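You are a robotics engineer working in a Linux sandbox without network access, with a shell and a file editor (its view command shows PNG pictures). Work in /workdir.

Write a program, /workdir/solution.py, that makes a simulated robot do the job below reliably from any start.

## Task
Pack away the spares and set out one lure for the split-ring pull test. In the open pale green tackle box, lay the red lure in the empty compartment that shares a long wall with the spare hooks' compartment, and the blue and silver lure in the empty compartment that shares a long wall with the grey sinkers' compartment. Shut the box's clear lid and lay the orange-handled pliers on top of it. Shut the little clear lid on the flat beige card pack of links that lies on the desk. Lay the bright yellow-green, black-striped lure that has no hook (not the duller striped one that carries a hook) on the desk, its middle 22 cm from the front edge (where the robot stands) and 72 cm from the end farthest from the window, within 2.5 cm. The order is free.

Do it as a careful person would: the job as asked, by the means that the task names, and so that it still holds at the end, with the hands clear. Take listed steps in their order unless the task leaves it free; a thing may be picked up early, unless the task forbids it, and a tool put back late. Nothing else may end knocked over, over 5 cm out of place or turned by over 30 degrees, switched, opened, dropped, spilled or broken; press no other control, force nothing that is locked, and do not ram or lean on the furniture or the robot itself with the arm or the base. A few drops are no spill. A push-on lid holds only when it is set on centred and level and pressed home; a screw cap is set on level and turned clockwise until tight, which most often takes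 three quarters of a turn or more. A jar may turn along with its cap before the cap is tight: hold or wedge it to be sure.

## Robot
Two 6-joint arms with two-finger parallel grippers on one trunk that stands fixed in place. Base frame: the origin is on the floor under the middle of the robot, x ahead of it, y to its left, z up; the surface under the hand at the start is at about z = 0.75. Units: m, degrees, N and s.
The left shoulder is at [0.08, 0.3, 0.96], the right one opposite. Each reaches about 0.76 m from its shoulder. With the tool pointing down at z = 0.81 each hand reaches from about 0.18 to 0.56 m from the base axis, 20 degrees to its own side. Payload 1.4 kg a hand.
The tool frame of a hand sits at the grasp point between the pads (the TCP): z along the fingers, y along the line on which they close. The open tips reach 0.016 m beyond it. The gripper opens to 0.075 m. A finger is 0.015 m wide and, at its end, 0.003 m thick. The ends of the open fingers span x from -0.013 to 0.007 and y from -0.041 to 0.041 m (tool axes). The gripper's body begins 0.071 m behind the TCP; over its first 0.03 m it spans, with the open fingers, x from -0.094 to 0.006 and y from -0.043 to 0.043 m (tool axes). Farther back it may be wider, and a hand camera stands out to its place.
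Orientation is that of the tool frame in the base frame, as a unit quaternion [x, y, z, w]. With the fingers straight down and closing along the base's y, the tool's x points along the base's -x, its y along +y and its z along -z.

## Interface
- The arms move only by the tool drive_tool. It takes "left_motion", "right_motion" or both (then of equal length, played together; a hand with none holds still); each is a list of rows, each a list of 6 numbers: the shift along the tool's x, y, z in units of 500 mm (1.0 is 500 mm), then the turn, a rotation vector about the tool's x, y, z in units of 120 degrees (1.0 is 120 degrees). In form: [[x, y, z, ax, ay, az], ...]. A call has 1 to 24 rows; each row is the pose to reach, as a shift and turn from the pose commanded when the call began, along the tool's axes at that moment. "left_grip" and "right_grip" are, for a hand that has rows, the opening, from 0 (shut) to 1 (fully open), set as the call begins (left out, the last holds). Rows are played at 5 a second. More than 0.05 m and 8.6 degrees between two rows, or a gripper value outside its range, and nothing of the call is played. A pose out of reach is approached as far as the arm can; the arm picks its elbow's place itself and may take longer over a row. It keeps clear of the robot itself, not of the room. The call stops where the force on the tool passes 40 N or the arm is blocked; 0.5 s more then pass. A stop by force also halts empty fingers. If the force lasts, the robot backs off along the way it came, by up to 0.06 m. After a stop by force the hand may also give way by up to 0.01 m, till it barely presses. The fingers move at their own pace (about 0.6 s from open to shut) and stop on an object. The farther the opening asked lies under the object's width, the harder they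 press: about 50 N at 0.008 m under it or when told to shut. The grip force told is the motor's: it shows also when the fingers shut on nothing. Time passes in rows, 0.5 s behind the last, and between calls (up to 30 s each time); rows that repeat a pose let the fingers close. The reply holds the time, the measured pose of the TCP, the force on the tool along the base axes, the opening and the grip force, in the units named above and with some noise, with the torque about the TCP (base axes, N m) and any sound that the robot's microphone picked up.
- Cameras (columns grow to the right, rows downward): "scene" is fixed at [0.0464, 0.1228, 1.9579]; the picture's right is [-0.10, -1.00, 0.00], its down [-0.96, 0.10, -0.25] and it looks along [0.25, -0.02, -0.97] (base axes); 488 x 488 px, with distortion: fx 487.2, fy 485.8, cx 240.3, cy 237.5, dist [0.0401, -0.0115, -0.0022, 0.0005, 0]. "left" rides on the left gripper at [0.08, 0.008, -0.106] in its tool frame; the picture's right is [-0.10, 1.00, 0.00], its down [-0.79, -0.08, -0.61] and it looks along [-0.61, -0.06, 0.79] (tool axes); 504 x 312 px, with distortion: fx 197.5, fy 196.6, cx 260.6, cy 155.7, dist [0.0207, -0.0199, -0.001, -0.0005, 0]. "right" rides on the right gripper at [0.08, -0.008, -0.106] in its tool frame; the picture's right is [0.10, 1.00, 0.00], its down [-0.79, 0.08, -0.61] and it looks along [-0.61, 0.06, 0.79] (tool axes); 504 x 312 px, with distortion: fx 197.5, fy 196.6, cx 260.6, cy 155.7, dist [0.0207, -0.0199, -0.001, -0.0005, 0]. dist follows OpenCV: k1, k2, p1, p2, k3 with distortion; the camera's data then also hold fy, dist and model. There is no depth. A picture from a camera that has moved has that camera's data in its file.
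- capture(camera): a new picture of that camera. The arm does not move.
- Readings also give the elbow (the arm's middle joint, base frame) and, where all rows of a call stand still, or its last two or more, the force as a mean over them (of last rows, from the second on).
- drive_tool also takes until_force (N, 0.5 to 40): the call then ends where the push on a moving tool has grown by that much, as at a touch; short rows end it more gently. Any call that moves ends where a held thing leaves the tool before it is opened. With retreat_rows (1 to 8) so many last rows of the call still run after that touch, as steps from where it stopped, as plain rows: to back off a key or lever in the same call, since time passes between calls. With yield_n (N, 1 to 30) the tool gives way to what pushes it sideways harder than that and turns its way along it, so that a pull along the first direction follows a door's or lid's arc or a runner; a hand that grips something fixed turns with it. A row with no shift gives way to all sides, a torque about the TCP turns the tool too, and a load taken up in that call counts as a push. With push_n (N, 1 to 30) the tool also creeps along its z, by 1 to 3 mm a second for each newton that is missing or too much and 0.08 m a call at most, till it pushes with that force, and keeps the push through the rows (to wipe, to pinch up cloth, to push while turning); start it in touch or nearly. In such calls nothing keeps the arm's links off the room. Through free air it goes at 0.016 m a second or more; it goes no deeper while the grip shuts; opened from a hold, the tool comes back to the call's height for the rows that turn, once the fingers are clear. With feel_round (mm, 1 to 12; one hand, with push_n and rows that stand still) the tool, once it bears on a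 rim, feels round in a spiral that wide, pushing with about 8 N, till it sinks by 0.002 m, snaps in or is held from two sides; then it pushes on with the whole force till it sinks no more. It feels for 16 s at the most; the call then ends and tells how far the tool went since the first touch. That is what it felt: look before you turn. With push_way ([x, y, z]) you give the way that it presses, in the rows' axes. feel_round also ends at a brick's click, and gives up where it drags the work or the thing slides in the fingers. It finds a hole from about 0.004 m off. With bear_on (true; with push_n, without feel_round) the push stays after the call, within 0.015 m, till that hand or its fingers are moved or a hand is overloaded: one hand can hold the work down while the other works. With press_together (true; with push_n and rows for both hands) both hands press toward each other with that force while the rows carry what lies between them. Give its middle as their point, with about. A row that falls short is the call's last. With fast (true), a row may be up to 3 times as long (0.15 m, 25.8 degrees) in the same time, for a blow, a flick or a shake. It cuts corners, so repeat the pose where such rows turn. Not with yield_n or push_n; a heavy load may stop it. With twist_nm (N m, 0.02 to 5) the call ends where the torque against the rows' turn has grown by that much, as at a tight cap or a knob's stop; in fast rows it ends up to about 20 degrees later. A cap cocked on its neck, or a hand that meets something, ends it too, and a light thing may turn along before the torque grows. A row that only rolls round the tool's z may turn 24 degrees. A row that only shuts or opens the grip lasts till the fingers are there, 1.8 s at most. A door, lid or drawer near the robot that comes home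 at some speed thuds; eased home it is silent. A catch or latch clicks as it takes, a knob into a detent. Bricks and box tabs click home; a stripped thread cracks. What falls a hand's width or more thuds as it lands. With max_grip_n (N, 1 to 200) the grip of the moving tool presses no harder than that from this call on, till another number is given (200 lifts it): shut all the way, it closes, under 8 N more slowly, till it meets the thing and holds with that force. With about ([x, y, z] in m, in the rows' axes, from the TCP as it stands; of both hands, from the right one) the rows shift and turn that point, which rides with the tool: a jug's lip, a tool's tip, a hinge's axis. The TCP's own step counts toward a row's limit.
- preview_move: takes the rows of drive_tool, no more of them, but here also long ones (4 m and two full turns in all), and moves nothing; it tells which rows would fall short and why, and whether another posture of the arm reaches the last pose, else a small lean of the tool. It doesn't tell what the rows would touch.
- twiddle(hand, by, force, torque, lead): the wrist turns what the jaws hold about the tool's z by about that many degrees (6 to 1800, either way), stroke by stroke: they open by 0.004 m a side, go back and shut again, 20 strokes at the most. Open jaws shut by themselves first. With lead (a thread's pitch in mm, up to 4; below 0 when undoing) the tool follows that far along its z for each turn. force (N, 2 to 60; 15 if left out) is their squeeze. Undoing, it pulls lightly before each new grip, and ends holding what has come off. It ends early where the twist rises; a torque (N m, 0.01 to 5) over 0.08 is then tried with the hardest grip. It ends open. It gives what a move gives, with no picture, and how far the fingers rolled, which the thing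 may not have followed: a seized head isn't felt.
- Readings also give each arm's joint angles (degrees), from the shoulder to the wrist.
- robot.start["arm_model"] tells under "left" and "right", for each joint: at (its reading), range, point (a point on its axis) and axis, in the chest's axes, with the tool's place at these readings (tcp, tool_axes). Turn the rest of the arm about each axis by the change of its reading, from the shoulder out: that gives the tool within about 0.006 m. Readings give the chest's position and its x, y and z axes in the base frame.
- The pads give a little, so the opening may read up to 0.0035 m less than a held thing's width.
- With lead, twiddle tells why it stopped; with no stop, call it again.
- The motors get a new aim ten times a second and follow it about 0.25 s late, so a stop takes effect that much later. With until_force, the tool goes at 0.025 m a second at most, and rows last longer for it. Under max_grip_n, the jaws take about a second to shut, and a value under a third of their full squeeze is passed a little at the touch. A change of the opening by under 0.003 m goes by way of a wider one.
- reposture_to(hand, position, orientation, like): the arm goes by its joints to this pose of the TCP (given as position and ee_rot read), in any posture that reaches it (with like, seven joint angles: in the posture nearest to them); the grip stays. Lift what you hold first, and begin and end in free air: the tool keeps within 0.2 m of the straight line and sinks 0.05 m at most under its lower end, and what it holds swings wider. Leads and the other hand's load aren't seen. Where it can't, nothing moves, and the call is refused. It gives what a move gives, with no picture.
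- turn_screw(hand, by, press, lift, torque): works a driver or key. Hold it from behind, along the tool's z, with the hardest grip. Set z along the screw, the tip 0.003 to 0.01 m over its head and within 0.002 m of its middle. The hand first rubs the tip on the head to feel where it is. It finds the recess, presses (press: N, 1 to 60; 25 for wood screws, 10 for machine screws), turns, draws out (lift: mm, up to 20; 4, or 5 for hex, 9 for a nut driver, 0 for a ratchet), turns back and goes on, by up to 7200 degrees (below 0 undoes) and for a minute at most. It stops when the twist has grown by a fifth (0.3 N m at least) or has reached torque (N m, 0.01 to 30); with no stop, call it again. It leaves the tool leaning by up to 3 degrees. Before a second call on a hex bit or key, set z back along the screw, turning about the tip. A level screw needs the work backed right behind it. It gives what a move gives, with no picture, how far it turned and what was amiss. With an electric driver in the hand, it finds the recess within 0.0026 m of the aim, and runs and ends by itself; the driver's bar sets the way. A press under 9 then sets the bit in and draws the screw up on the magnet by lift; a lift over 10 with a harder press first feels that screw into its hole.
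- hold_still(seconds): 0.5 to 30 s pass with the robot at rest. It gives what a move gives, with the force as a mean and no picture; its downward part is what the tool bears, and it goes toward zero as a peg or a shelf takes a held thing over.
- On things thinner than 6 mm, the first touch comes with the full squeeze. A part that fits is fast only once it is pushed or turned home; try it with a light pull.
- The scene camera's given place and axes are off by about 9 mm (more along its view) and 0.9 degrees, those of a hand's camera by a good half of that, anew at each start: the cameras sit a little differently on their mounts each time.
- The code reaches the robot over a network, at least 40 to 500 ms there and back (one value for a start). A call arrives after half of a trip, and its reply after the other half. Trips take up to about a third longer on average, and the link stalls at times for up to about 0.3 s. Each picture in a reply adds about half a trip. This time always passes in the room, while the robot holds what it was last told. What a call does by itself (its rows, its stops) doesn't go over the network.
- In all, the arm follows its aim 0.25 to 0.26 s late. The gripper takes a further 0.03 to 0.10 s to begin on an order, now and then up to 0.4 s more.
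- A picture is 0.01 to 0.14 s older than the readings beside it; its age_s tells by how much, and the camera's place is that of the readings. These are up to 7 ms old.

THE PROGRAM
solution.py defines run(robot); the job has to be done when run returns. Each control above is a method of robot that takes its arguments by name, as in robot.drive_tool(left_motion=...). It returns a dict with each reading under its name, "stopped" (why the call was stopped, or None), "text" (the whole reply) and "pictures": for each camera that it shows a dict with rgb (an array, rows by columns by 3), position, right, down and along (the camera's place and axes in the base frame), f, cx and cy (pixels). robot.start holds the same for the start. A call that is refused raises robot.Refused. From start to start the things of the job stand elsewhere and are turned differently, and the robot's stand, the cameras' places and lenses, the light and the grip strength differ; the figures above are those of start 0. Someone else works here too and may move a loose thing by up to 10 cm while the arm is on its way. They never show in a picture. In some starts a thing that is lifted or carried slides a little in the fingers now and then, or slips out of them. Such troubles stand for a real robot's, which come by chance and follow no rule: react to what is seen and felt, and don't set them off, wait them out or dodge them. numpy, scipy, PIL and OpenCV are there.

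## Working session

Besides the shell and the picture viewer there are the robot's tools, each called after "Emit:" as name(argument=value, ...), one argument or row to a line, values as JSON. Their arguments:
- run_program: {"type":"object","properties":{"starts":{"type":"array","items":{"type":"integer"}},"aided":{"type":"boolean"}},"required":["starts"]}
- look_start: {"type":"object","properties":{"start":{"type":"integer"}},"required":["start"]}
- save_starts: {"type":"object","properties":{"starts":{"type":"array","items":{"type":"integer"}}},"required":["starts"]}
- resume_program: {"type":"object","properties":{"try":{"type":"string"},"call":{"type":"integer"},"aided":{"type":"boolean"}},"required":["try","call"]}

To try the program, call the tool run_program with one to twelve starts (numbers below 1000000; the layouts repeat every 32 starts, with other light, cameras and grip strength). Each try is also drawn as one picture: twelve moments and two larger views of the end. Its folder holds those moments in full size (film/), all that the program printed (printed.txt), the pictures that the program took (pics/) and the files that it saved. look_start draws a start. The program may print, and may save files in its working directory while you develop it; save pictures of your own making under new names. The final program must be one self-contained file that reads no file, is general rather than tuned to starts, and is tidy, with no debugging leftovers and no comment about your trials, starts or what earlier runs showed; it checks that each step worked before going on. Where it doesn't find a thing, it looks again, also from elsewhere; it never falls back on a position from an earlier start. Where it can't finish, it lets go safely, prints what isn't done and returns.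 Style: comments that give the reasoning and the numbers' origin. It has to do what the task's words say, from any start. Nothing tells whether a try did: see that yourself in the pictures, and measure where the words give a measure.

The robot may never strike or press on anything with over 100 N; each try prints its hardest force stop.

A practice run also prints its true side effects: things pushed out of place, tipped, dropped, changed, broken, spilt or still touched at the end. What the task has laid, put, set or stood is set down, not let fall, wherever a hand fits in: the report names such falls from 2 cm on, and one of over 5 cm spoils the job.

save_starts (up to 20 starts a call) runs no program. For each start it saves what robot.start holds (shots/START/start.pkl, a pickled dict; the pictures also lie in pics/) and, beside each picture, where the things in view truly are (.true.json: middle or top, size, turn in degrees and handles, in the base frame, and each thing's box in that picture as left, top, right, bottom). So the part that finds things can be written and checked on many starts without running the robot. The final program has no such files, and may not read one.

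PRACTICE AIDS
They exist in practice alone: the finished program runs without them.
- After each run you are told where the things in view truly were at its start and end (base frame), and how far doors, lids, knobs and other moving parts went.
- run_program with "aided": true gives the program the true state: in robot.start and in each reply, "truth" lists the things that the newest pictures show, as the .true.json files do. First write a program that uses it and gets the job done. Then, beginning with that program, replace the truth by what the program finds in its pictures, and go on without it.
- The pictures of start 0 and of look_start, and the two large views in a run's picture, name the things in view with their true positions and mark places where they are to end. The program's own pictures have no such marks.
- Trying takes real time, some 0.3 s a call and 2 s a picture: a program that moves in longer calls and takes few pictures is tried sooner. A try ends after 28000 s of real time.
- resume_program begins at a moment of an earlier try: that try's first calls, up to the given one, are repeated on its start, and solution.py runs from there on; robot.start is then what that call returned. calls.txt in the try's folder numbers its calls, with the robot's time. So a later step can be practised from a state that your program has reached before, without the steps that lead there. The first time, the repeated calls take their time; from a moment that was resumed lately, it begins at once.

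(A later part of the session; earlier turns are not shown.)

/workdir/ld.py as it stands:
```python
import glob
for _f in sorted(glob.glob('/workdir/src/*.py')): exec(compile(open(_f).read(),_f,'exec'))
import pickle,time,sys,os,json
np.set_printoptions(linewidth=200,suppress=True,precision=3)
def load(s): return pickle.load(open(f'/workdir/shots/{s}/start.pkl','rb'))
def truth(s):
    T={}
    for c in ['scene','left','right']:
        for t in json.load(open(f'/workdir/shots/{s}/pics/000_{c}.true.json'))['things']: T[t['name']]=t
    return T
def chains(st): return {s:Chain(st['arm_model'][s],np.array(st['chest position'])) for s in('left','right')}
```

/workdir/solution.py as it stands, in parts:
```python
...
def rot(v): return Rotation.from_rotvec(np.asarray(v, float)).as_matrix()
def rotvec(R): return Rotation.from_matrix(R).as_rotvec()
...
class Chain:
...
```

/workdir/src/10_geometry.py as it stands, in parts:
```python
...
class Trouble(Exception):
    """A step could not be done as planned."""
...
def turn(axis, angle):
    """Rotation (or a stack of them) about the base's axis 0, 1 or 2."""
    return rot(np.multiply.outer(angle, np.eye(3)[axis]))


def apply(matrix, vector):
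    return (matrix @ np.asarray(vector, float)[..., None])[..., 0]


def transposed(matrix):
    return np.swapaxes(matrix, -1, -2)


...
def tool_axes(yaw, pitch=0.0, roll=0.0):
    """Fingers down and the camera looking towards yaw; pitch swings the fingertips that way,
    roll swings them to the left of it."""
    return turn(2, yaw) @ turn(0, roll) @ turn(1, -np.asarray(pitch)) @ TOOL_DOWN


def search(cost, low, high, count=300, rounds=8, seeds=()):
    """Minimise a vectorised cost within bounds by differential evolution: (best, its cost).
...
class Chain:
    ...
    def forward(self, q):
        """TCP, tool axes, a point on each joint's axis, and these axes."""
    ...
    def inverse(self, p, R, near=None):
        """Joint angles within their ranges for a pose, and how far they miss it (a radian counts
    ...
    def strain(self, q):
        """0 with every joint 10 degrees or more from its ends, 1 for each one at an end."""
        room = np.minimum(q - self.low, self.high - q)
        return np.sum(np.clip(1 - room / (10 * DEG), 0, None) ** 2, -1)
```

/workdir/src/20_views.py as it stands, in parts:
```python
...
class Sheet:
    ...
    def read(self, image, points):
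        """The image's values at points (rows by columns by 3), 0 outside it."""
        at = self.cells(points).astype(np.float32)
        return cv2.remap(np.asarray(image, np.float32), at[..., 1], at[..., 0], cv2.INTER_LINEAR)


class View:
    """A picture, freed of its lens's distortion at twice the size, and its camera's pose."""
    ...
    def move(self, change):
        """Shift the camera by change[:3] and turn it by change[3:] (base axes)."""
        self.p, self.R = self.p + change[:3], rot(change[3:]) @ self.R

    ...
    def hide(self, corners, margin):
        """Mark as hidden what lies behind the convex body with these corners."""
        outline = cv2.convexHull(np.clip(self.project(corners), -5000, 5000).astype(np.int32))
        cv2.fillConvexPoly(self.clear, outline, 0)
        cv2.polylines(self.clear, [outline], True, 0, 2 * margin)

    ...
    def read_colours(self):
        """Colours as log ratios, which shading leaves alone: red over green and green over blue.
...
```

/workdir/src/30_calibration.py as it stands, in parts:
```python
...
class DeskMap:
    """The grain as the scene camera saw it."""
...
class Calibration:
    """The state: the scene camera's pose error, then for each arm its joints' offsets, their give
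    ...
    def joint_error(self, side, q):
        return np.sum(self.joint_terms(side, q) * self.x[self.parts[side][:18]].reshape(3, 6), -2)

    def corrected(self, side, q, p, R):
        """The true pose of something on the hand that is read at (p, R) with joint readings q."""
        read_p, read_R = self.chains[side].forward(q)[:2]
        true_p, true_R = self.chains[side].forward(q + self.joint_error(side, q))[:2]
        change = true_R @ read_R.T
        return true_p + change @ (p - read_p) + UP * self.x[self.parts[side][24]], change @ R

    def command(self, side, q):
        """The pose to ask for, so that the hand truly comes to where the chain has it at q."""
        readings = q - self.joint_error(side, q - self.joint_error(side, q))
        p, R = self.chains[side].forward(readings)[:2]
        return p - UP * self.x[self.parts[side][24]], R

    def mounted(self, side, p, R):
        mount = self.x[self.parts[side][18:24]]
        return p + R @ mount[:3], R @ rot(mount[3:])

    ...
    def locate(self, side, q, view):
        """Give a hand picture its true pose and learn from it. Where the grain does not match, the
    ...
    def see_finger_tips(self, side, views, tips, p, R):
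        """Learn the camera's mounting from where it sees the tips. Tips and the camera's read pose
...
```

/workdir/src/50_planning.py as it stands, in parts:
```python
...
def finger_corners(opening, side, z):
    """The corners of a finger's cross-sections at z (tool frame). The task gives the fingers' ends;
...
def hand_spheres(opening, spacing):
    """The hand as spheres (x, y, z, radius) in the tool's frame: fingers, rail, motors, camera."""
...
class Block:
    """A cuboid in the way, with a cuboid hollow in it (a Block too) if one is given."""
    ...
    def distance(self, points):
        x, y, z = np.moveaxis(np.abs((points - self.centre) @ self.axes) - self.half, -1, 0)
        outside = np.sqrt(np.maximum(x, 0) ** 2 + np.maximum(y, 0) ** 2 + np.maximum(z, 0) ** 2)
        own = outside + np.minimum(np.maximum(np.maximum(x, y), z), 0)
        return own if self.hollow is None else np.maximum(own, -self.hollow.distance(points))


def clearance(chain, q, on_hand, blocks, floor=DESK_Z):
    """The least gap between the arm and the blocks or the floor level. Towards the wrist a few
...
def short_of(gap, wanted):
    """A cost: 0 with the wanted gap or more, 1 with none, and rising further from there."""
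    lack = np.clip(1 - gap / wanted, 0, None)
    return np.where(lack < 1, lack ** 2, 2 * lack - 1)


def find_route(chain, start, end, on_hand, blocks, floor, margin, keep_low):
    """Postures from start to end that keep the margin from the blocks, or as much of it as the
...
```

```bash
cd /workdir; cat > src/35_things.py <<'E'
# ---------------------------------------------------------------------------------------------
# The things of the job: their shapes and measured sizes
# ---------------------------------------------------------------------------------------------

class Placed:
    """Something that lies on a level surface; its x axis points towards yaw."""

    def __init__(self, centre, yaw):
        self.centre, self.yaw = np.array(centre, float), float(yaw)
        self.axes = turn(2, yaw)

    def at(self, x, y, z=0.0):
        return self.centre + np.stack(np.broadcast_arrays(x, y, z), -1) @ self.axes.T

    def local(self, points):
        return (points - self.centre) @ self.axes


class Kind:
    """A sort of loose thing. Its outline is given by half widths at stations along its x axis,
    counted from the point where it is gripped: a lure's thickest part, the pliers' balance."""

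    def __init__(self, name, stations, half_widths, thickness, opening):
        self.name, self.thickness, self.opening = name, thickness, opening
        self.stations, self.half_widths = np.array(stations), np.array(half_widths)
        self.length = self.stations[-1] - self.stations[0]
        self.middle = (self.stations[-1] + self.stations[0]) / 2
        self.width = 2 * self.half_width(0.0)

    def half_width(self, x):
        return np.interp(x, self.stations, self.half_widths)

    def spheres(self):
        radius = self.thickness / 2
        x = np.linspace(self.stations[0] + radius, self.stations[-1] - radius, 7)
        y = np.maximum(self.half_width(x) - radius, 0)
        return np.c_[np.r_[x, x], np.r_[y, -y], np.zeros(14), np.full(14, radius)]


# Lures run from head to tail, the pliers from the handles' ends to the jaws.
RED = Kind("red lure", [-0.026, -0.02, -0.008, 0.004, 0.02, 0.039],
           [0.002, 0.008, 0.0115, 0.0115, 0.008, 0.001], 0.011, 0.05)
BLUE = Kind("blue and silver lure", [-0.028, -0.021, -0.008, 0.004, 0.022, 0.042],
            [0.002, 0.008, 0.012, 0.012, 0.008, 0.001], 0.011, 0.05)
LIME = Kind("yellow-green lure", [-0.047, -0.028, -0.02, -0.008, 0.004, 0.02, 0.043],
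            [0.002, 0.002, 0.008, 0.0105, 0.0105, 0.007, 0.001], 0.013, 0.05)
PLIERS = Kind("pliers", [-0.0865, -0.05, 0.0, 0.03, 0.055, 0.0865],
              [0.024, 0.025, 0.019, 0.01, 0.013, 0.007], 0.016, 0.066)


class Thing(Placed):
    """A loose thing; centre is its gripping point, at half its thickness."""

    def __init__(self, kind, centre, yaw):
        super().__init__(centre, yaw)
        self.kind = kind

    def middle(self):
        return self.at(self.kind.middle, 0)

    def block(self):
        size = self.kind.length, 2 * self.kind.half_widths.max(), self.kind.thickness
        return Block(self.middle(), self.axes, size)


class Lid:
    """A lid on a hinge. The hinge runs along the x of axes; shut, the lid points along -y."""

    def __init__(self, hinge, axes, length, width, angle):
        self.hinge, self.axes, self.length, self.width, self.angle = hinge, axes, length, width, angle

    def frame(self, angle):
        return self.axes @ turn(0, -np.asarray(angle))

    def point(self, angle, radius, aside=0.0, above=0.0):
        """A point at a radius from the hinge, aside from the lid's middle and above its outside."""
        return self.hinge + apply(self.frame(angle), np.stack(np.broadcast_arrays(aside, -radius, above), -1))

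    def block(self, angle=None):
        angle = self.angle if angle is None else angle
        return Block(self.point(angle, self.length / 2), self.frame(angle), (self.width, self.length, 0.006))


class TackleBox(Placed):
    """Centre is on the desk. x runs along the hinge, y from the catch's side to the hinge's.
    A compartment is named by its signs of x and y."""

    SIZE = np.array([0.2, 0.14, 0.036])
    COMPARTMENT = np.array([0.094, 0.064])
    PITCH = np.array([0.049, 0.034])  # from the box's middle to a compartment's
    FLOOR, LID_TOP = 0.003, 0.04
    LID_LENGTH, CATCH_RADIUS, CATCH_DEPTH = 0.147, 0.1435, 0.008

    def __init__(self, centre, yaw, lid_angle):
        super().__init__(centre, yaw)
        self.lid = Lid(self.at(0, 0.071, 0.037), self.axes, self.LID_LENGTH, self.SIZE[0], lid_angle)

    def compartment(self, signs):
        return self.at(*(self.PITCH * signs), self.FLOOR)

    def catch(self, angle):
        return self.lid.point(angle, self.CATCH_RADIUS, 0.0, -self.CATCH_DEPTH)

    def body(self, into=None):
        hollow = None
        if into is not None:
            hollow = Block(self.compartment(into), self.axes, (*self.COMPARTMENT, 1.0))
        return Block(self.at(0, 0, 0), self.axes, self.SIZE * [1, 1, 2], hollow)

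    def blocks(self, into=None):
        catch = Block(self.catch(self.lid.angle), self.lid.frame(self.lid.angle), (0.03, 0.008, 0.02))
        return [self.body(into), self.lid.block(), catch]


class LinkPack(Placed):
    """Centre is on the desk. y runs from the blister's end of the card to the printed end."""

    SIZE = np.array([0.064, 0.118, 0.009])

    def __init__(self, centre, yaw, lid_angle):
        super().__init__(centre, yaw)
        self.lid = Lid(self.at(-0.003, -0.014, 0.01), self.axes, 0.043, 0.05, lid_angle)

    def body(self):
        return Block(self.at(0, 0, 0), self.axes, self.SIZE * [1, 1, 2])

    def blocks(self):
        return [self.body(), self.lid.block()]


E
cat > src/55_grasps.py <<'E'
# ---------------------------------------------------------------------------------------------
# Choosing how to take a thing and how to lay it down
# ---------------------------------------------------------------------------------------------

HOVER = 0.055    # above the work: clears the box's 36 mm walls, and the camera sees between the fingers
RELEASE = 0.007  # the jaws open this much wider than a thing to let go of it in a narrow place
LOW_FLOOR = DESK_Z - 0.03  # for clearance where the fingertips are meant to touch the desk


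class Site:
    """A place to lay a thing: the point for its middle on the surface, the way its length should
    run, and by how much the point (along and across) and the way may be missed."""

    def __init__(self, point, yaw, shift, swing, blocks):
        self.point, self.yaw, self.blocks = np.array(point, float), yaw, blocks
        self.shift, self.swing = shift, swing


class Stroke:
    """A straight way down to the work pose (p, R) from the hover, HOVER higher along rise; or a
    stack of them."""

    def __init__(self, chain, p, R, slant):
        self.p, self.R = p, R
        rise = UP - np.asarray(slant)[..., None] * (UP + R[..., 2])
        self.rise = rise / rise[..., 2:]
        self.q, miss = chain.inverse(p, R)
        self.hover, hover_miss = chain.inverse(p + HOVER * self.rise, R, self.q)
        self.chain = chain
        self.reach_cost = (1000 * np.maximum(np.maximum(miss, hover_miss) - 0.0005, 0)
                           + 0.5 * (chain.strain(self.q) + chain.strain(self.hover)))

    def gap(self, on_hand, blocks):
        share = np.array([0, 0.3, 0.6, 1])[:, None]
        q = self.q[..., None, :] * (1 - share) + self.hover[..., None, :] * share
        return clearance(self.chain, q, on_hand, blocks, LOW_FLOOR).min(-1)


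def lowest(R, spheres):
    """How far the lowest of these tool-frame spheres lies above the TCP."""
    return np.min(apply(spheres[..., :3], R[..., 2, :]) - spheres[..., 3], -1)


def finger_ends(opening):
    corners = np.vstack([finger_corners(opening, side, TIP_Z) for side in (-1, 1)])
    return np.c_[corners, np.zeros(8)]


def grasp_stroke(chain, thing, opening, way, pitch, roll):
    """The jaws across the thing, their tips just down to the surface under it. A way below 0 takes
    it the other way round."""
    R = tool_axes(thing.yaw + np.pi * (way < 0), pitch, roll)
    z = thing.centre[2] - thing.kind.thickness / 2 - lowest(R, finger_ends(opening))
    p = thing.centre + R[..., 2] * ((z - thing.centre[2]) / R[..., 2, 2])[..., None]
    return Stroke(chain, p, R, np.ones_like(z))


def in_hand(thing, p, R):
    """The thing's centre and axes in the frame of a tool at (p, R) whose jaws have centred it."""
    centre = apply(transposed(R), thing.centre - p) * [1, 0, 1]
    along = apply(transposed(R), thing.axes[:, 0]) * [1, 0, 1]
    along /= np.linalg.norm(along, axis=-1, keepdims=True)
    across = np.sign(along[..., :1]) * [0, -1.0, 0]
    return centre, np.stack([along, across, np.cross(along, across)], -1)


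def held_spheres(kind, centre, axes):
    own = kind.spheres()
    moved = centre[..., None, :] + own[:, :3] @ transposed(axes)
    return np.concatenate([moved, np.broadcast_to(own[:, 3:], moved.shape[:-1] + (1,))], -1)


def laying_stroke(chain, kind, hold, site, way, swing, pitch, roll, along, across, slant):
    """The held thing over the site, so low that it or a fingertip touches."""
    centre, axes = hold
    R = tool_axes(site.yaw + swing + np.pi * (way < 0), pitch, roll)
    middle = apply(R, centre + kind.middle * axes[..., 0])
    p = Placed(site.point, site.yaw).at(along, across) - middle
    p[..., 2] = site.point[2] - np.minimum(lowest(R, held_spheres(kind, centre, axes)),
                                           lowest(R, finger_ends(kind.width)))
    return Stroke(chain, p, R, slant)


def grasp_cost(stroke, opening, blocks, pitch, roll):
    # A roll leaves one fingertip higher than the other on a thing only 11 mm thick.
    return (stroke.reach_cost + 4 * short_of(stroke.gap(hand_spheres(opening, 0.008), blocks), 0.008)
            + 0.3 * (pitch / (25 * DEG)) ** 2 + 0.5 * (roll / (7 * DEG)) ** 2)


def laying_cost(stroke, kind, hold, site, swing, pitch, roll, along, across):
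    on_hand = hand_spheres(kind.width + RELEASE, 0.005)
    gap = stroke.gap(on_hand, site.blocks)
    spheres = held_spheres(kind, *hold)
    for height in (0.0, 0.02):
        centres = (stroke.p + height * stroke.rise)[..., None, :] + spheres[..., :3] @ transposed(stroke.R)
        for block in site.blocks:
            gap = np.minimum(gap, np.min(block.distance(centres) - spheres[..., 3], -1))
    # What is let go at a slope drops by that slope times half its length or width.
    slopes = np.abs(stroke.R @ hold[1])[..., 2, :]
    drop = slopes[..., 0] * kind.length / 2 + slopes[..., 1] * kind.width / 2
    return (stroke.reach_cost + 4 * short_of(gap, 0.007) + 0.5 * (drop / 0.006) ** 2
            + 0.2 * (pitch / (25 * DEG)) ** 2 + 0.1 * (swing / max(site.swing, 1e-3)) ** 2
            + 0.1 * ((along / site.shift[0]) ** 2 + (across / site.shift[1]) ** 2)), gap


# Beyond these pitches the camera or the gripper's body comes too near the desk.
PITCH_RANGE = -20 * DEG, 30 * DEG
GRASP_LOW, GRASP_HIGH = [-1, PITCH_RANGE[0], -10 * DEG], [1, PITCH_RANGE[1], 10 * DEG]


def laying_bounds(site):
    high = np.array([1, site.swing, PITCH_RANGE[1], 25 * DEG, *site.shift, 1])
    return np.r_[-high[:2], PITCH_RANGE[0], -high[3:6], 0], high


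def plan_grasp(chain, thing, opening, blocks, site=None):
    """The grasp that serves best for taking the thing and, if a site is given, for laying it
    there with the same arm: (cost, grasp_stroke's last three arguments)."""
    low, high = GRASP_LOW, GRASP_HIGH
    if site is not None:
        low, high = (np.r_[a, b] for a, b in zip((low, high), laying_bounds(site)))

    def cost(choices):
        grasp, laying = choices.T[:3], choices.T[3:]
        stroke = grasp_stroke(chain, thing, opening, *grasp)
        total = grasp_cost(stroke, opening, blocks, *grasp[1:])
        if site is None:
            return total
        hold = in_hand(thing, stroke.p, stroke.R)
        stroke = laying_stroke(chain, thing.kind, hold, site, *laying)
        return total + laying_cost(stroke, thing.kind, hold, site, *laying[1:6])[0]

    best, least = search(cost, low, high, *((60, 5) if site is None else (150, 10)))
    return least, best[:3]


def plan_laying(chain, kind, hold, site):
    """How to lay the held thing on the site: (cost, least gap, laying_stroke's choices)."""
    def judge(choices):
        stroke = laying_stroke(chain, kind, hold, site, *choices.T)
        return laying_cost(stroke, kind, hold, site, *choices.T[1:6])

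    best, least = search(lambda choices: judge(choices)[0], *laying_bounds(site), 150, 12)
    return least, judge(best[None])[1][0], best


E
cat >> ld.py <<'E'
NAMES={'red lure':RED,'blue lure':BLUE,'lime lure':LIME,'pliers':PLIERS}
def true_thing(T,name):
    k=NAMES[name]; t=T[name]; a=np.radians(t['yaw'])
    return Thing(k,np.array(t['centre'])-k.middle*np.array([np.cos(a),np.sin(a),0]),a)
def true_box(T):
    t=T['tackle box']; a=np.radians(t['yaw']); c=np.array(t['centre']); c[2]=0.75
    return TackleBox(c+turn(2,a)@[0,0.001,0],a,np.radians(T['tackle box lid']['now']))
def true_pack(T):
    t=T['small link pack']; c=np.array(t['centre']); c[2]=0.75
    return LinkPack(c,np.radians(t['yaw']+180),np.radians(T.get('link pack lid',{'now':100})['now']))
E
cat > t4.py <<'E'
exec(open('ld.py').read())
ch=chains(load(0))
for s in map(int,sys.argv[1:]):
    T=truth(s); box=true_box(T); th={n:true_thing(T,n) for n in NAMES}; pack=true_pack(T)
    o=f'{s:2d} yaw {box.yaw/DEG:4.0f} '; t=time.time()
    for n,sg in (('red lure',(-1,1)),('blue lure',(1,1))):
        for lid in (95,112):
            box.lid.angle=lid*DEG
            site=Site(box.compartment(sg),box.yaw,(0.008,0.015),35*DEG,box.blocks(sg))
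            bl=box.blocks()+[x.block() for m,x in th.items() if m!=n]
            c,g=plan_grasp(ch['right'],th[n],0.05,bl,site)
            st=grasp_stroke(ch['right'],th[n],0.05,*g)
            c2,gap,l=plan_laying(ch['right'],th[n].kind,in_hand(th[n],st.p,st.R),site)
            o+=f'| {c:4.1f} p{g[1]/DEG:3.0f} /{c2:4.1f} g{gap*1000:3.0f} s{l[1]/DEG:3.0f} r{l[3]/DEG:3.0f} '
    box.lid.angle=0
    site=Site(box.at(0,0,0.04),box.yaw,(0.015,0.015),35*DEG,[])
    o+='| pl '+' '.join('%4.1f'%plan_grasp(ch[a],th['pliers'],0.066,box.blocks()+pack.blocks(),site)[0] for a in ch)
    print(o,'%.0fs'%(time.time()-t),flush=True)
E
export OMP_NUM_THREADS=1 OPENBLAS_NUM_THREADS=1; (python3 t4.py 0 1 2 3 7 8 10 12 > v/o1.txt &  python3 t4.py 15 18 19 21 23 24 28 29 > v/o2.txt; wait); cat v/o1.txt v/o2.txt
```

```text
 0 yaw  -90 |  0.9 p 13 / 0.8 g  4 s  5 r-18 |  0.1 p -1 / 0.0 g  7 s  0 r -0 |  1.9 p 15 / 1.6 g  3 s -3 r-20 |  0.3 p  4 / 0.2 g  6 s -3 r 10 | pl  0.6  0.0 19s
 1 yaw  -35 |  1.3 p 15 / 1.2 g  4 s  5 r 18 |  0.3 p 16 / 0.2 g  7 s -5 r 10 |  0.8 p  4 / 0.5 g  5 s  1 r 14 |  0.0 p  2 / 0.0 g  7 s  0 r  2 | pl  0.2 121.9 20s
 2 yaw -101 |  0.4 p -1 / 0.4 g  5 s  0 r-14 |  0.0 p  0 / 0.0 g  7 s -0 r  0 |  1.6 p 15 / 1.3 g  4 s 11 r-20 |  0.2 p  5 / 0.2 g  6 s  0 r 10 | pl  0.6  0.7 22s
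 3 yaw -111 |  0.4 p 11 / 0.4 g  6 s  5 r-14 |  0.0 p  4 / 0.0 g  7 s  0 r -0 |  1.0 p 12 / 0.8 g  5 s  6 r-18 |  0.2 p  1 / 0.1 g  6 s  0 r -6 | pl  0.4  1.0 20s
 7 yaw -111 |  0.5 p 11 / 0.3 g  6 s  5 r-14 |  0.1 p 11 / 0.0 g  7 s  1 r -1 |  1.0 p 21 / 0.7 g  5 s -3 r-13 |  0.2 p 10 / 0.1 g  6 s  6 r -9 | pl  0.5 79.4 19s
 8 yaw  -80 |  1.6 p 16 / 1.4 g  3 s -9 r-19 |  0.2 p 12 / 0.1 g  7 s  6 r -9 |  2.0 p 12 / 1.9 g  3 s  7 r 21 |  0.3 p 10 / 0.2 g  6 s -8 r 10 | pl  1.3 12.4 17s
10 yaw -130 |  0.4 p  9 / 0.3 g  5 s  2 r-14 |  0.0 p  3 / 0.0 g  7 s  0 r  0 |  0.8 p 13 / 0.7 g  5 s  5 r-17 |  0.1 p  4 / 0.1 g  7 s -0 r -4 | pl  2.1 131.5 18s
12 yaw   15 |  0.4 p 12 / 0.3 g  6 s -6 r 15 |  0.2 p 11 / 0.0 g  7 s  0 r -0 |  0.6 p 10 / 0.4 g  5 s -6 r 14 |  0.0 p  4 / 0.0 g  7 s -0 r -0 | pl  0.0 38.6 19s
15 yaw  -94 |  1.1 p 17 / 0.9 g  4 s -7 r-16 |  0.2 p 10 / 0.1 g  7 s  6 r -8 |  1.8 p 13 / 1.7 g  3 s -3 r-19 |  0.4 p  7 / 0.2 g  6 s -1 r 10 | pl  1.2 228.4 19s
18 yaw  -84 |  1.1 p -8 / 0.8 g  5 s  4 r-14 |  0.1 p  5 / 0.1 g  6 s -1 r -9 |  2.4 p 14 / 1.9 g  3 s -4 r-21 |  0.3 p  3 / 0.3 g  6 s  0 r 11 | pl 78.6 191.8 20s
19 yaw  -10 |  0.7 p  3 / 0.5 g  5 s  1 r 15 |  1.0 p -4 / 0.1 g  7 s -2 r  6 |  0.7 p 12 / 0.4 g  5 s -5 r 14 |  0.5 p 17 / 0.2 g  6 s -4 r  9 | pl  1.1 228.3 22s
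21 yaw   10 |  0.4 p 12 / 0.3 g  6 s -5 r 15 |  0.2 p 10 / 0.0 g  7 s  1 r  0 |  0.5 p 11 / 0.4 g  5 s -6 r 14 |  0.1 p  9 / 0.0 g  7 s  0 r  1 | pl  1.0 52.1 20s
23 yaw   -3 |  0.5 p  3 / 0.4 g  5 s  1 r 14 |  1.5 p -8 / 0.0 g  7 s -1 r  1 |  0.6 p  7 / 0.5 g  5 s -2 r 14 |  0.1 p 12 / 0.1 g  7 s -0 r  0 | pl  1.7  0.5 20s
24 yaw  -90 |  1.0 p  2 / 0.3 g  5 s -0 r-12 |  0.1 p  8 / 0.0 g  7 s -0 r -4 |  1.4 p 18 / 0.9 g  4 s -2 r-16 |  0.3 p 11 / 0.2 g  6 s  6 r-11 | pl  0.1 313.0 20s
28 yaw  -90 |  0.6 p  3 / 0.5 g  5 s -1 r-15 |  0.2 p  5 / 0.1 g  7 s  3 r -8 |  1.5 p 19 / 1.3 g  4 s -8 r-17 |  0.4 p 12 / 0.2 g  6 s  6 r-10 | pl  0.9 55.2 20s
29 yaw   13 |  0.4 p 12 / 0.3 g  6 s -6 r 15 |  0.2 p 10 / 0.0 g  7 s -0 r -0 |  0.6 p 11 / 0.4 g  5 s -6 r 14 |  0.1 p  9 / 0.0 g  7 s -0 r -0 | pl  0.1  1.3 19s
```

```bash
cd /workdir; cat >> src/55_grasps.py <<'E'
class Push:
    """A shut fingertip's way along a lid's arc to the angle end, or a stack of such ways. It starts
    STANDOFF away from the lid. The hand's tilt changes evenly from its first to its last."""

    STANDOFF, STEPS = 0.018, 9

    def __init__(self, chain, lid, end, radius, choices):
        yaw, pitch, roll, last_pitch, last_roll, aside = np.asarray(choices).T[..., None]
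        share = np.linspace(0, 1, self.STEPS - 1)[[0, *range(self.STEPS - 1)]]
        self.angles = lid.angle + share * (end - lid.angle)
        side = np.sign(lid.angle - end)  # from outside to shut it, from inside to open it
        away = side * lid.frame(self.angles)[..., 2]
        self.R = tool_axes(yaw, pitch + share * (last_pitch - pitch), roll + share * (last_roll - roll))
        # The fingertip's nearest corner is to touch the lid, which is 4 mm thick.
        tip = lid.point(self.angles, radius, aside) - TIP_Z * self.R[..., 2]
        corners = finger_ends(0.0)[:, :3] - [0, 0, TIP_Z]
        sticks_out = -np.min(apply(corners, apply(transposed(self.R), away)), -1)
        self.p = tip + away * (sticks_out + 0.002 + self.STANDOFF * (np.arange(self.STEPS) == 0))[..., None]
        self.q, self.miss = chain.inverse(self.p, self.R)


def plan_push(chain, lid, end, radius, blocks):
    """The best Push of this lid for one arm: (cost, Push)."""
    hand = hand_spheres(0.0, 0.008)
    upper_hand = hand[hand[:, 2] < -0.045]

    def cost(choices):
        push = Push(chain, lid, end, radius, choices)
        gap = clearance(chain, push.q[:, 0], hand, [lid.block(), *blocks])
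        for step in (1, 3, 5, 8):
            moved = [lid.block(push.angles[step]), *blocks]
            gap = np.minimum(gap, clearance(chain, push.q[:, step], upper_hand, moved))
        return (1000 * np.maximum(push.miss.max(1) - 0.0005, 0) + 0.5 * chain.strain(push.q).max(1)
                + 4 * short_of(gap, 0.012) + 10 * (np.abs(np.diff(push.q, axis=1)).max((1, 2)) > 0.7)
                + np.sum((choices[:, 1:] / [70 * DEG, 50 * DEG, 35 * DEG, 25 * DEG, 0.4 * lid.width]) ** 2, 1))

    high = [np.pi, 55 * DEG, 35 * DEG, PITCH_RANGE[1], 25 * DEG, 0.25 * lid.width]
    low = [-np.pi, PITCH_RANGE[0], -35 * DEG, PITCH_RANGE[0], -25 * DEG, -0.25 * lid.width]
    best, least = search(cost, low, high, 80, 8)
    return least, Push(chain, lid, end, radius, best)


def plan_look(chain, now, point, height, on_hand, blocks):
    """A posture that shows the point from about this height, as nearly from above as the arm can:
    (cost, posture). The point is to lie in the upper half of the picture, which the fingers leave
    free: 9 degrees beyond the tool's z as the camera sits."""
    camera = np.array([0.08, 0.0, -0.106])

    def solve(choices):
        yaw, pitch, roll, ahead, aside, rise = choices.T
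        R = tool_axes(yaw, pitch, roll)
        ray = apply(R, np.stack([-np.tan(ahead), np.tan(aside), np.ones_like(ahead)], -1))
        steep = -ray[:, 2] / np.linalg.norm(ray, axis=1)
        at = point + ray * ((height + rise) / np.minimum(ray[:, 2], -0.1))[:, None]
        return (*chain.inverse(at - apply(R, camera), R), np.arccos(steep))

    def cost(choices):
        q, miss, slant = solve(choices)
        gap = clearance(chain, q, on_hand, blocks, DESK_Z + 0.02)
        return (1000 * np.maximum(miss - 0.0005, 0) + 0.5 * chain.strain(q) + 6 * short_of(gap, 0.035)
                + (slant / (25 * DEG)) ** 2 + 0.05 * np.sum((q - now) ** 2, 1)
                + np.sum(((choices[:, 1:] - [0, 0, 20 * DEG, 0, 0])
                          / [60 * DEG, 40 * DEG, 15 * DEG, 30 * DEG, 0.07]) ** 2, 1))

    best, least = search(cost, [-np.pi, -30 * DEG, -25 * DEG, 12 * DEG, -25 * DEG, -0.03],
                         [np.pi, 35 * DEG, 25 * DEG, 30 * DEG, 25 * DEG, 0.1], 120, 7)
    return least, solve(best[None])[0][0]


E
cat > src/60_arm.py <<'E'
# ---------------------------------------------------------------------------------------------
# Moving an arm
# ---------------------------------------------------------------------------------------------

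class Stopped(Trouble):
    """The robot ended a move before its end."""


class Arm:
    """One arm. p, R and q are its true pose and posture as the calibration has them; aim is the
    pose last commanded, from which drive_tool counts its rows."""

    def __init__(self, robot, side, chain, calibration):
        self.robot, self.side, self.chain, self.calibration = robot, side, chain, calibration
        self.sign = 1 if side == "left" else -1
        self.read(robot.start)
        self.aim = self.read_pose
        self.grip = 1.0
        self.load = None  # spheres of what it holds, in the tool's frame

    def read(self, reply):
        self.reply = reply
        self.readings = np.radians(reply[self.side + "_joint angles"])[Chain.JOINTS]
        self.read_pose = (np.array(reply[self.side + "_position"], float),
                          Rotation.from_quat(reply[self.side + "_ee_rot"]).as_matrix())
        self.opening = reply[self.side + "_opening"]

    @property
    def pose(self):
        return self.calibration.corrected(self.side, self.readings, *self.read_pose)

    @property
    def q(self):
        return self.readings + self.calibration.joint_error(self.side, self.readings)

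    def spheres(self):
        hand = hand_spheres(max(self.opening, self.grip * FULL_OPENING), 0.012)
        return hand if self.load is None else np.vstack([hand, self.load])

    def drive(self, poses, **options):
        """One call of drive_tool through these commanded poses."""
        p, R = self.aim
        rows = [[*map(float, R.T @ (to_p - p) / 0.5), *map(float, rotvec(R.T @ to_R) / (120 * DEG))]
                for to_p, to_R in poses]
        reply = self.robot.drive_tool(**{self.side + "_motion": rows, self.side + "_grip": self.grip}, **options)
        self.read(reply)
        self.aim = self.read_pose if reply["stopped"] else poses[-1]
        if reply["stopped"]:
            raise Stopped(f"the {self.side} arm was stopped: {reply['stopped']}")

    def follow(self, postures, speed, trim=np.zeros(6), **options):
        """Go through true postures at up to this speed, easing in and out. By the end, the command
        is off by trim (shift and turn, base axes)."""
        p, R = self.calibration.command(self.side, np.asarray(postures))
        p = np.vstack([self.aim[0], p + trim[:3]])
        R = np.concatenate([self.aim[1][None], rot(trim[3:]) @ R])
        turns = rotvec(R[1:] @ transposed(R[:-1]))
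        # Rows are played at 5 a second and may be 8.6 degrees apart.
        rows = np.r_[0, np.cumsum(np.maximum(np.linalg.norm(np.diff(p, axis=0), axis=1) / (speed / 5),
                                             np.linalg.norm(turns, axis=1) / (8 * DEG)) + 1e-6)]
        calls = int(np.ceil(rows[-1] / 20))
        share = rows[-1] / calls
        pace = np.ones(int(np.ceil(share)) + 2)
        pace[[0, -1]] = 0.5
        for call in range(calls):
            along = np.interp(share * (call + np.cumsum(pace) / pace.sum()), rows, np.arange(len(rows)))
            index = np.minimum(along.astype(int), len(turns) - 1)
            poses = [(p[i] + part * (p[i + 1] - p[i]), rot(part * turns[i]) @ R[i])
                     for i, part in zip(index, along - index)]
            self.drive(poses + poses[-1:] * (call == calls - 1), **options)

    def glide(self, p, R, speed=0.08, trim=np.zeros(6), **options):
        """Go straight to a true pose."""
        from_p, from_R = self.pose
        steps = int(np.ceil(np.linalg.norm(p - from_p) / 0.02 + 0.01))
        share = np.arange(1, steps + 1)[:, None] / steps
        postures, _ = self.chain.inverse(from_p + share * (p - from_p),
                                         rot(share * rotvec(R @ from_R.T)) @ from_R, self.q)
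        self.follow(postures, speed, trim, **options)

    def miss(self, p, R):
        now_p, now_R = self.pose
        return np.r_[p - now_p, rotvec(R @ now_R.T)]

    def travel(self, posture, blocks, margin=0.025):
        """Go to a posture round the blocks, 25 mm or more over the desk. A load is carried low and
        slowly, so that it falls only a little if it slips."""
        route = find_route(self.chain, self.q, posture, self.spheres(), blocks, DESK_Z + 0.01, margin,
                           self.load is not None)
        self.follow(route[1:], 0.2 if self.load is None else 0.12)
        miss = self.miss(*self.chain.forward(posture)[:2])
        # More than friction explains means that the robot's aim is not where it was thought.
        if np.linalg.norm(miss[:3]) > 0.012 or np.linalg.norm(miss[3:]) > 3 * DEG:
            self.aim = self.read_pose
            if np.linalg.norm(miss[:3]) > 0.04:
                raise Trouble(f"the {self.side} arm fell short of its pose")
            self.follow([posture], 0.1)

    def descend(self, stroke, heights, trim=np.zeros(6)):
        """Go down the stroke by stages. Friction holds the joints back by the same amount as long
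        as they keep their way, so what one stage misses by is added to the next one's command."""
        for height in heights:
            p = stroke.p + height * stroke.rise
            self.glide(p, stroke.R, 0.05, trim)
            trim = trim + self.miss(p, stroke.R)
            log("descend", height, np.round(1000 * self.miss(p, stroke.R)[:3], 1), np.round(self.miss(p, stroke.R)[3:] / DEG, 1), self.reply[self.side + "_force"])
        return trim

    def set_jaws(self, opening, **options):
        self.grip = float(np.clip(opening / FULL_OPENING, 0, 1))
        self.drive([self.aim] * 3, **options)

    def look(self):
        """A picture from the hand's camera with its true pose and the hand masked out."""
        view = View(self.robot.capture(camera=self.side)["pictures"][self.side])
        p, R = self.read_pose
        self.camera = R.T @ (view.p - p), R.T @ view.R  # as read, in the tool's frame
        read = view.p, view.R
        view.p, view.R = self.calibration.mounted(self.side, *self.camera)
        for side in (-1, 1):
            for z in ([TIP_Z, -0.012], [-0.012, -0.075]):
                view.hide(finger_corners(self.opening, side, z).reshape(-1, 3), 8)
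        view.hide(np.array([(x, y, -0.068) for x in (-0.1, 0.01) for y in (-0.065, 0.065)]
                           + [(-0.02, y, -0.12) for y in (-0.065, 0.065)]), 8)
        view.p, view.R = read
        view.read_colours()
        view.fitted = self.calibration.locate(self.side, self.readings, view)
        return view


E
cat > dev_head.py <<'E'
import pickle as _pk, time as _tm
_LOG=open('log.txt','w'); _REC=[]; _T0=_tm.time(); TRUTH={}
np.set_printoptions(linewidth=200,suppress=True,precision=4)
def log(*a): print('%5.0f'%(_tm.time()-_T0),*a,file=_LOG,flush=True)
class Spy:
    def __init__(s,robot): s.r=robot; s.start=robot.start; s.Refused=robot.Refused; s.n=0; s.note(robot.start)
    def note(s,r):
        for t in r.get('truth') or []: TRUTH[t['name']]=t
    def __getattr__(s,name):
        def f(**k):
            r=getattr(s.r,name)(**k); s.n+=1; s.note(r); s.last=r
            known=('time','left_','right_','chest','left joints','right joints')
            extra=[l for l in r['text'].split('\n') if not l.startswith(known) and l!='taken']
            if extra: log('   call',s.n,name,extra)
            return r
        return f
def record(robot,view,**k):
    pic=next(iter(robot.last['pictures'].values()))
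    _REC.append(dict(call=robot.n,pic=pic,p=view.p,R=view.R,clear=np.packbits(view.clear),truth=robot.last.get('truth'),**k))
    _pk.dump(_REC[-1],open('rec.pkl','ab'))
_look=Arm.look
def _spy_look(self):
    v=_look(self); c=self.calibration
    log('look',self.side,'call',self.robot.n,v.fitted,*((np.round(1000*c.last[:3],1),np.round(c.last[3:]/DEG,2),'%.1f'%c.sigmas) if v.fitted else ()))
    record(self.robot,v,side=self.side,pose=self.pose,q=self.readings,opening=self.opening,read_pose=self.read_pose)
    return v
Arm.look=_spy_look
NAMES={'red lure':RED,'blue lure':BLUE,'lime lure':LIME,'pliers':PLIERS}
def true_thing(T,name):
    k=NAMES[name]; t=T[name]; a=np.radians(t['yaw'])
    return Thing(k,np.array(t['centre'])-k.middle*np.array([np.cos(a),np.sin(a),0]),a)
def true_box(T):
    t=T['tackle box']; a=np.radians(t['yaw']); c=np.array(t['centre']); c[2]=0.75
    return TackleBox(c+turn(2,a)@[0,0.001,0],a,np.radians(T['tackle box lid']['now']))
def true_pack(T):
    t=T['small link pack']; c=np.array(t['centre']); c[2]=0.75
    return LinkPack(c,np.radians(t['yaw']+180),np.radians(T.get('link pack lid',{'now':100})['now']))
E
cat > dev_aided.py <<'E'
def run(robot):
    robot=Spy(robot)
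    chest=np.array(robot.start['chest position'])
    ch={s:Chain(robot.start['arm_model'][s],chest) for s in ('left','right')}
    cal=Calibration(ch); A={s:Arm(robot,s,ch[s],cal) for s in ch}
    def park_q(a): return a.chain.inverse(np.array([0.2,a.sign*0.58,1.0]),tool_axes(a.sign*63*DEG,15*DEG))[0]
    for a in A.values():
        a.glide(a.pose[0]+[0,0,0.085],a.pose[1],0.12)
        a.follow(np.linspace(a.q,park_q(a),20)[1:],0.2)
    sv=View(robot.capture(camera='scene')['pictures']['scene']); sv.read_colours(); cal.map=DeskMap(sv); record(robot,sv,side='scene')
    def blocks(skip=None,lid=True):
        b=true_box(TRUTH); p=true_pack(TRUTH)
        return b.blocks()+p.blocks()+[true_thing(TRUTH,n).block() for n in NAMES if n!=skip and n in TRUTH]
    for a in A.values():
        views=[]
        for (x,y,z),yaw,pitch,roll in (((0.33,0.36,0.98),10,5,0),((0.42,0.30,0.98),-80,0,-15),((0.42,0.2,0.98),70,5,20),((0.36,0.12,0.98),-25,15,0)):
            q,miss=a.chain.inverse(np.array([x,a.sign*y,z]),tool_axes(a.sign*yaw*DEG,pitch*DEG,a.sign*roll*DEG))
            log(miss,q/DEG)
            a.travel(q,blocks()); views.append(a.look())
        tips=np.array([[0.006,s*(a.opening/2+0.001),0.014] for s in(-1,1)])
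        log('mount',cal.x[cal.parts[a.side][18:25]])
        cal.see_finger_tips(a.side,views,tips,*a.camera); log('tips',cal.tips)
        log('mount',cal.x[cal.parts[a.side][18:25]],'off',cal.x[cal.parts[a.side][:6]]/DEG)
        if a.side=='left': a.travel(park_q(a),blocks())
    def look_at(a,point,h=0.22):
        c,q=plan_look(a.chain,a.q,np.array(point),h,a.spheres(),blocks()); log('look cost',c); a.travel(q,blocks()); return a.look()
    def push(a,owner,end,radius,press):
        c,pl=plan_push(a.chain,owner.lid,end,radius,[owner.body()]); log('push cost',c,pl.q[0]/DEG,pl.q[-1]/DEG)
        a.set_jaws(0.0)
        a.travel(pl.q[0],blocks()); a.look()
        for i,j in ((1,3),(3,5),(5,7),(7,9)):
            a.follow(pl.q[i:j],0.05); a.look()
            log('lid',pl.angles[j-1]/DEG,TRUTH['tackle box lid']['now'],TRUTH['link pack lid']['now'],a.miss(pl.p[j-1],pl.R[j-1]),a.reply[a.side+'_force'])
        if press:
            for d in (0.004,0.008,0.014,0.02,0.03):
                a.glide(pl.p[-1]-UP*d,pl.R[-1],0.03); t=a.reply['text']; a.look()
                log('press',d,TRUTH['tackle box lid']['now'],TRUTH['link pack lid']['now'],TRUTH['tackle box catch']['now'],TRUTH['link pack catch']['now'],a.miss(pl.p[-1],pl.R[-1]),a.reply[a.side+'_force'])
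                if 'click' in t: break
        away=owner.lid.frame(end)[:,2]*np.sign(owner.lid.angle-end)
        a.glide(a.pose[0]+0.03*away+0.02*UP,pl.R[-1])
        a.set_jaws(0.075)
    def carry(a,name,site):
        th=true_thing(TRUTH,name); k=th.kind
        c,g=plan_grasp(a.chain,th,k.opening,blocks(name),site); log(name,'grasp',c,g/DEG)
        st=grasp_stroke(a.chain,th,k.opening,*g)
        a.grip=k.opening/0.075
        a.travel(st.hover,blocks()); a.look()
        th=true_thing(TRUTH,name); st=grasp_stroke(a.chain,th,k.opening,*g)
        trim=a.descend(st,[0.025]); a.look()
        a.descend(st,[0.01,0.0],trim)
        a.set_jaws(0.0); log('grip',a.opening,a.reply[a.side+'_grip_force']); a.look()
        hold=in_hand(th,*a.pose); a.load=held_spheres(k,*hold)
        a.glide(st.p+HOVER*st.rise,st.R); log('grip',a.opening,a.reply[a.side+'_grip_force'],a.reply[a.side+'_torque']); a.look()
        c,gap,l=plan_laying(a.chain,k,hold,site); log('lay',c,gap,l[1:4]/DEG,l[4:])
        st=laying_stroke(a.chain,k,hold,site,*map(np.asarray,l))
        a.travel(st.hover,blocks(name)); a.look(); log('grip',a.opening)
        p,R=a.pose; log('held: true',true_thing(TRUTH,name).centre,'thought',p+R@hold[0],TRUTH[name]['tilt'])
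        a.descend(st,[0.035,0.015,0.0]); a.look(); log(TRUTH[name])
        a.load=None; a.set_jaws(a.opening+RELEASE+0.002)
        a.glide(st.p+HOVER*st.rise,st.R,0.05); a.look(); log(TRUTH[name],site.point)
    r,l=A['right'],A['left']
    look_at(r,true_box(TRUTH).centre)
    push(r,true_box(TRUTH),111*DEG,0.12,False)
    look_at(r,true_box(TRUTH).centre)
    for n,sg in (('red lure',(-1,1)),('blue lure',(1,1))):
        b=true_box(TRUTH)
        carry(r,n,Site(b.compartment(sg),b.yaw,(0.008,0.015),35*DEG,b.blocks(sg)))
    look_at(r,true_box(TRUTH).centre)
    push(r,true_box(TRUTH),0,0.12,True)
    look_at(r,true_box(TRUTH).centre)
    r.travel(park_q(r),blocks())
    b=true_box(TRUTH)
    carry(l,'pliers',Site(b.at(0,0,0.04),b.yaw,(0.015,0.015),35*DEG,[]))
    look_at(l,true_pack(TRUTH).centre,0.16)
    push(l,true_pack(TRUTH),0,0.032,True)
    look_at(l,true_pack(TRUTH).centre,0.16)
    f=TRUTH['desk front']['top']
    carry(l,'lime lure',Site([f[0]+0.085,f[1]+0.1,0.75],-90*DEG,(0.001,0.001),30*DEG,blocks('lime lure')))
    l.travel(park_q(l),blocks())
    sv=View(robot.capture(camera='scene')['pictures']['scene']); sv.move(cal.x[:6]); record(robot,sv,side='scene')
E
cat src/*.py dev_head.py dev_aided.py > solution.py; python3 -c "import solution"; rm -f log.txt
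```

```text
(no output)
```

Emit:
run_program(
  starts=[0],
  aided=true,
)

```text
start 0: the program crashed; ended at 72 s after 24 calls; force stops 0; side effects: none; picture: runs/007_start0/film.png
truly, at the start (base frame, m): red lure middle [0.291, 0.016, 0.756], turned 101.0 degrees; back left tackle box compartment top [0.434, -0.131, 0.753], turned -90.0 degrees; blue lure middle [0.345, -0.382, 0.756], turned 65.0 degrees; back right tackle box compartment top [0.434, -0.229, 0.753], turned -90.0 degrees; tackle box lid middle [0.478, -0.18, 0.858], turned to 95.0 degrees (shut 0.0, open 115.0); link pack lid middle [0.41, 0.247, 0.782], turned to 100.0 degrees (shut 0.0, open 170.0); pliers middle [0.432, 0.002, 0.758], turned -172.0 degrees; tackle box middle [0.399, -0.18, 0.768], turned -90.0 degrees; lime lure middle [0.34, 0.137, 0.756], turned -90.0 degrees; desk front top [0.385, 0.02, 0.75], turned -90.0 degrees; link pack catch middle [0.41, 0.247, 0.801], turned to -0.0 degrees (shut 0.0, open 30.0); large sinker middle [0.352, -0.252, 0.765], turned -90.0 degrees; small link pack middle [0.4, 0.25, 0.754], turned -90.0 degrees; middle sinker middle [0.375, -0.23, 0.764], turned -90.0 degrees; tackle box catch middle [0.476, -0.18, 0.931], turned to -0.0 degrees (shut 0.0, open 30.0); small sinker middle [0.355, -0.205, 0.762], turned -90.0 degrees
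truly, at the end (base frame, m): red lure middle [0.291, 0.016, 0.756], turned 101.0 degrees; back left tackle box compartment top [0.434, -0.131, 0.753], turned -90.0 degrees; blue lure middle [0.345, -0.382, 0.756], turned 65.0 degrees; back right tackle box compartment top [0.434, -0.229, 0.753], turned -90.0 degrees; tackle box lid middle [0.478, -0.18, 0.858], turned to 95.0 degrees (shut 0.0, open 115.0); link pack lid middle [0.41, 0.247, 0.782], turned to 100.0 degrees (shut 0.0, open 170.0); pliers middle [0.432, 0.002, 0.758], turned -172.0 degrees; tackle box middle [0.399, -0.18, 0.768], turned -90.0 degrees; lime lure middle [0.34, 0.137, 0.756], turned -90.0 degrees; desk front top [0.385, 0.02, 0.75], turned -90.0 degrees; treble hook middle [0.371, -0.145, 0.76], turned -110.0 degrees; small sinker middle [0.355, -0.205, 0.762], turned -90.0 degrees; middle sinker middle [0.375, -0.23, 0.764], turned -90.0 degrees; tackle box catch middle [0.476, -0.18, 0.931], turned to -0.0 degrees (shut 0.0, open 30.0); large sinker middle [0.352, -0.252, 0.765], turned -90.0 degrees; scale hook middle [0.581, 0.017, 0.757], turned to -0.1 degrees (shut -100.0, open 100.0)
truly, parts that move: tackle box lid turns from 0 (shut) to 115 (open) degrees: 95 at the start, 95 to 95 on the way, 95 at the end; link pack lid turns from 0 (shut) to 170 (open) degrees: 100 at the start, 100 to 100 on the way, 100 at the end; link pack catch turns from 0 (shut) to 30 (open) degrees: -0 at the start, -0 to -0 on the way, -0 at the end; tackle box catch turns from 0 (shut) to 30 (open) degrees: -0 at the start, -0 to -0 on the way, -0 at the end; lamp shade turns from -35 (shut) to 50 (open) degrees: -0 at the start, -0 to -0 on the way, -0 at the end; scale hook turns from -100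 (shut) to 100 (open) degrees: -0.1 at the start, -0.1 to -0.1 on the way, -0.1 at the end; battery lid turns from 0 (shut) to 120 (open) degrees: -0 at the start, -0 to -0 on the way, -0 at the end; scale power button slides from 0 (shut) to 2 (open) mm: -0 at the start, -0 to -0 on the way, -0 at the end
Traceback (most recent call last):
  File "solution.py", line 1179, in run
    push(r,true_box(TRUTH),111*DEG,0.12,False)
    ~~~~^^^^^^^^^^^^^^^^^^^^^^^^^^^^^^^^^^^^^^
  File "solution.py", line 1144, in push
    c,pl=plan_push(a.chain,owner.lid,end,radius,[owner.body()]); log('push cost',c,pl.q[0]/DEG,pl.q[-1]/DEG)
         ~~~~~~~~~^^^^^^^^^^^^^^^^^^^^^^^^^^^^^^^^^^^^^^^^^^^^^
  File "solution.py", line 919, in plan_push
    best, least = search(cost, low, high, 80, 8)
                  ~~~~~~^^^^^^^^^^^^^^^^^^^^^^^^
  File "solution.py", line 65, in search
    costs = cost(tries)
  File "solution.py", line 908, in cost
    push = Push(chain, lid, end, radius, choices)
  File "solution.py", line 893, in __init__
    self.R = tool_axes(yaw, pitch + share * (last_pitch - pitch), roll + share * (last_roll - roll))
             ~~~~~~~~~^^^^^^^^^^^^^^^^^^^^^^^^^^^^^^^^^^^^^^^^^^^^^^^^^^^^^^^^^^^^^^^^^^^^^^^^^^^^^^
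  File "solution.py", line 55, in tool_axes
    return turn(2, yaw) @ turn(0, roll) @ turn(1, -np.asarray(pitch)) @ TOOL_DOWN
           ~~~~^^^^^^^^
  File "solution.py", line 32, in turn
    return rot(np.multiply.outer(angle, np.eye(3)[axis]))
  File "solution.py", line 23, in rot
    return Rotation.from_rotvec(vector).as_matrix()
           ~~~~~~~~~~~~~~~~~~~~^^^^^^^^
  File "scipy/spatial/transform/_rotation.pyx", line 1280, in scipy.spatial.transform._rotation.Rotation.from_rotvec
ValueError: Expected `rot_vec` to have shape (3,) or (N, 3), got (160, 1, 3)
```

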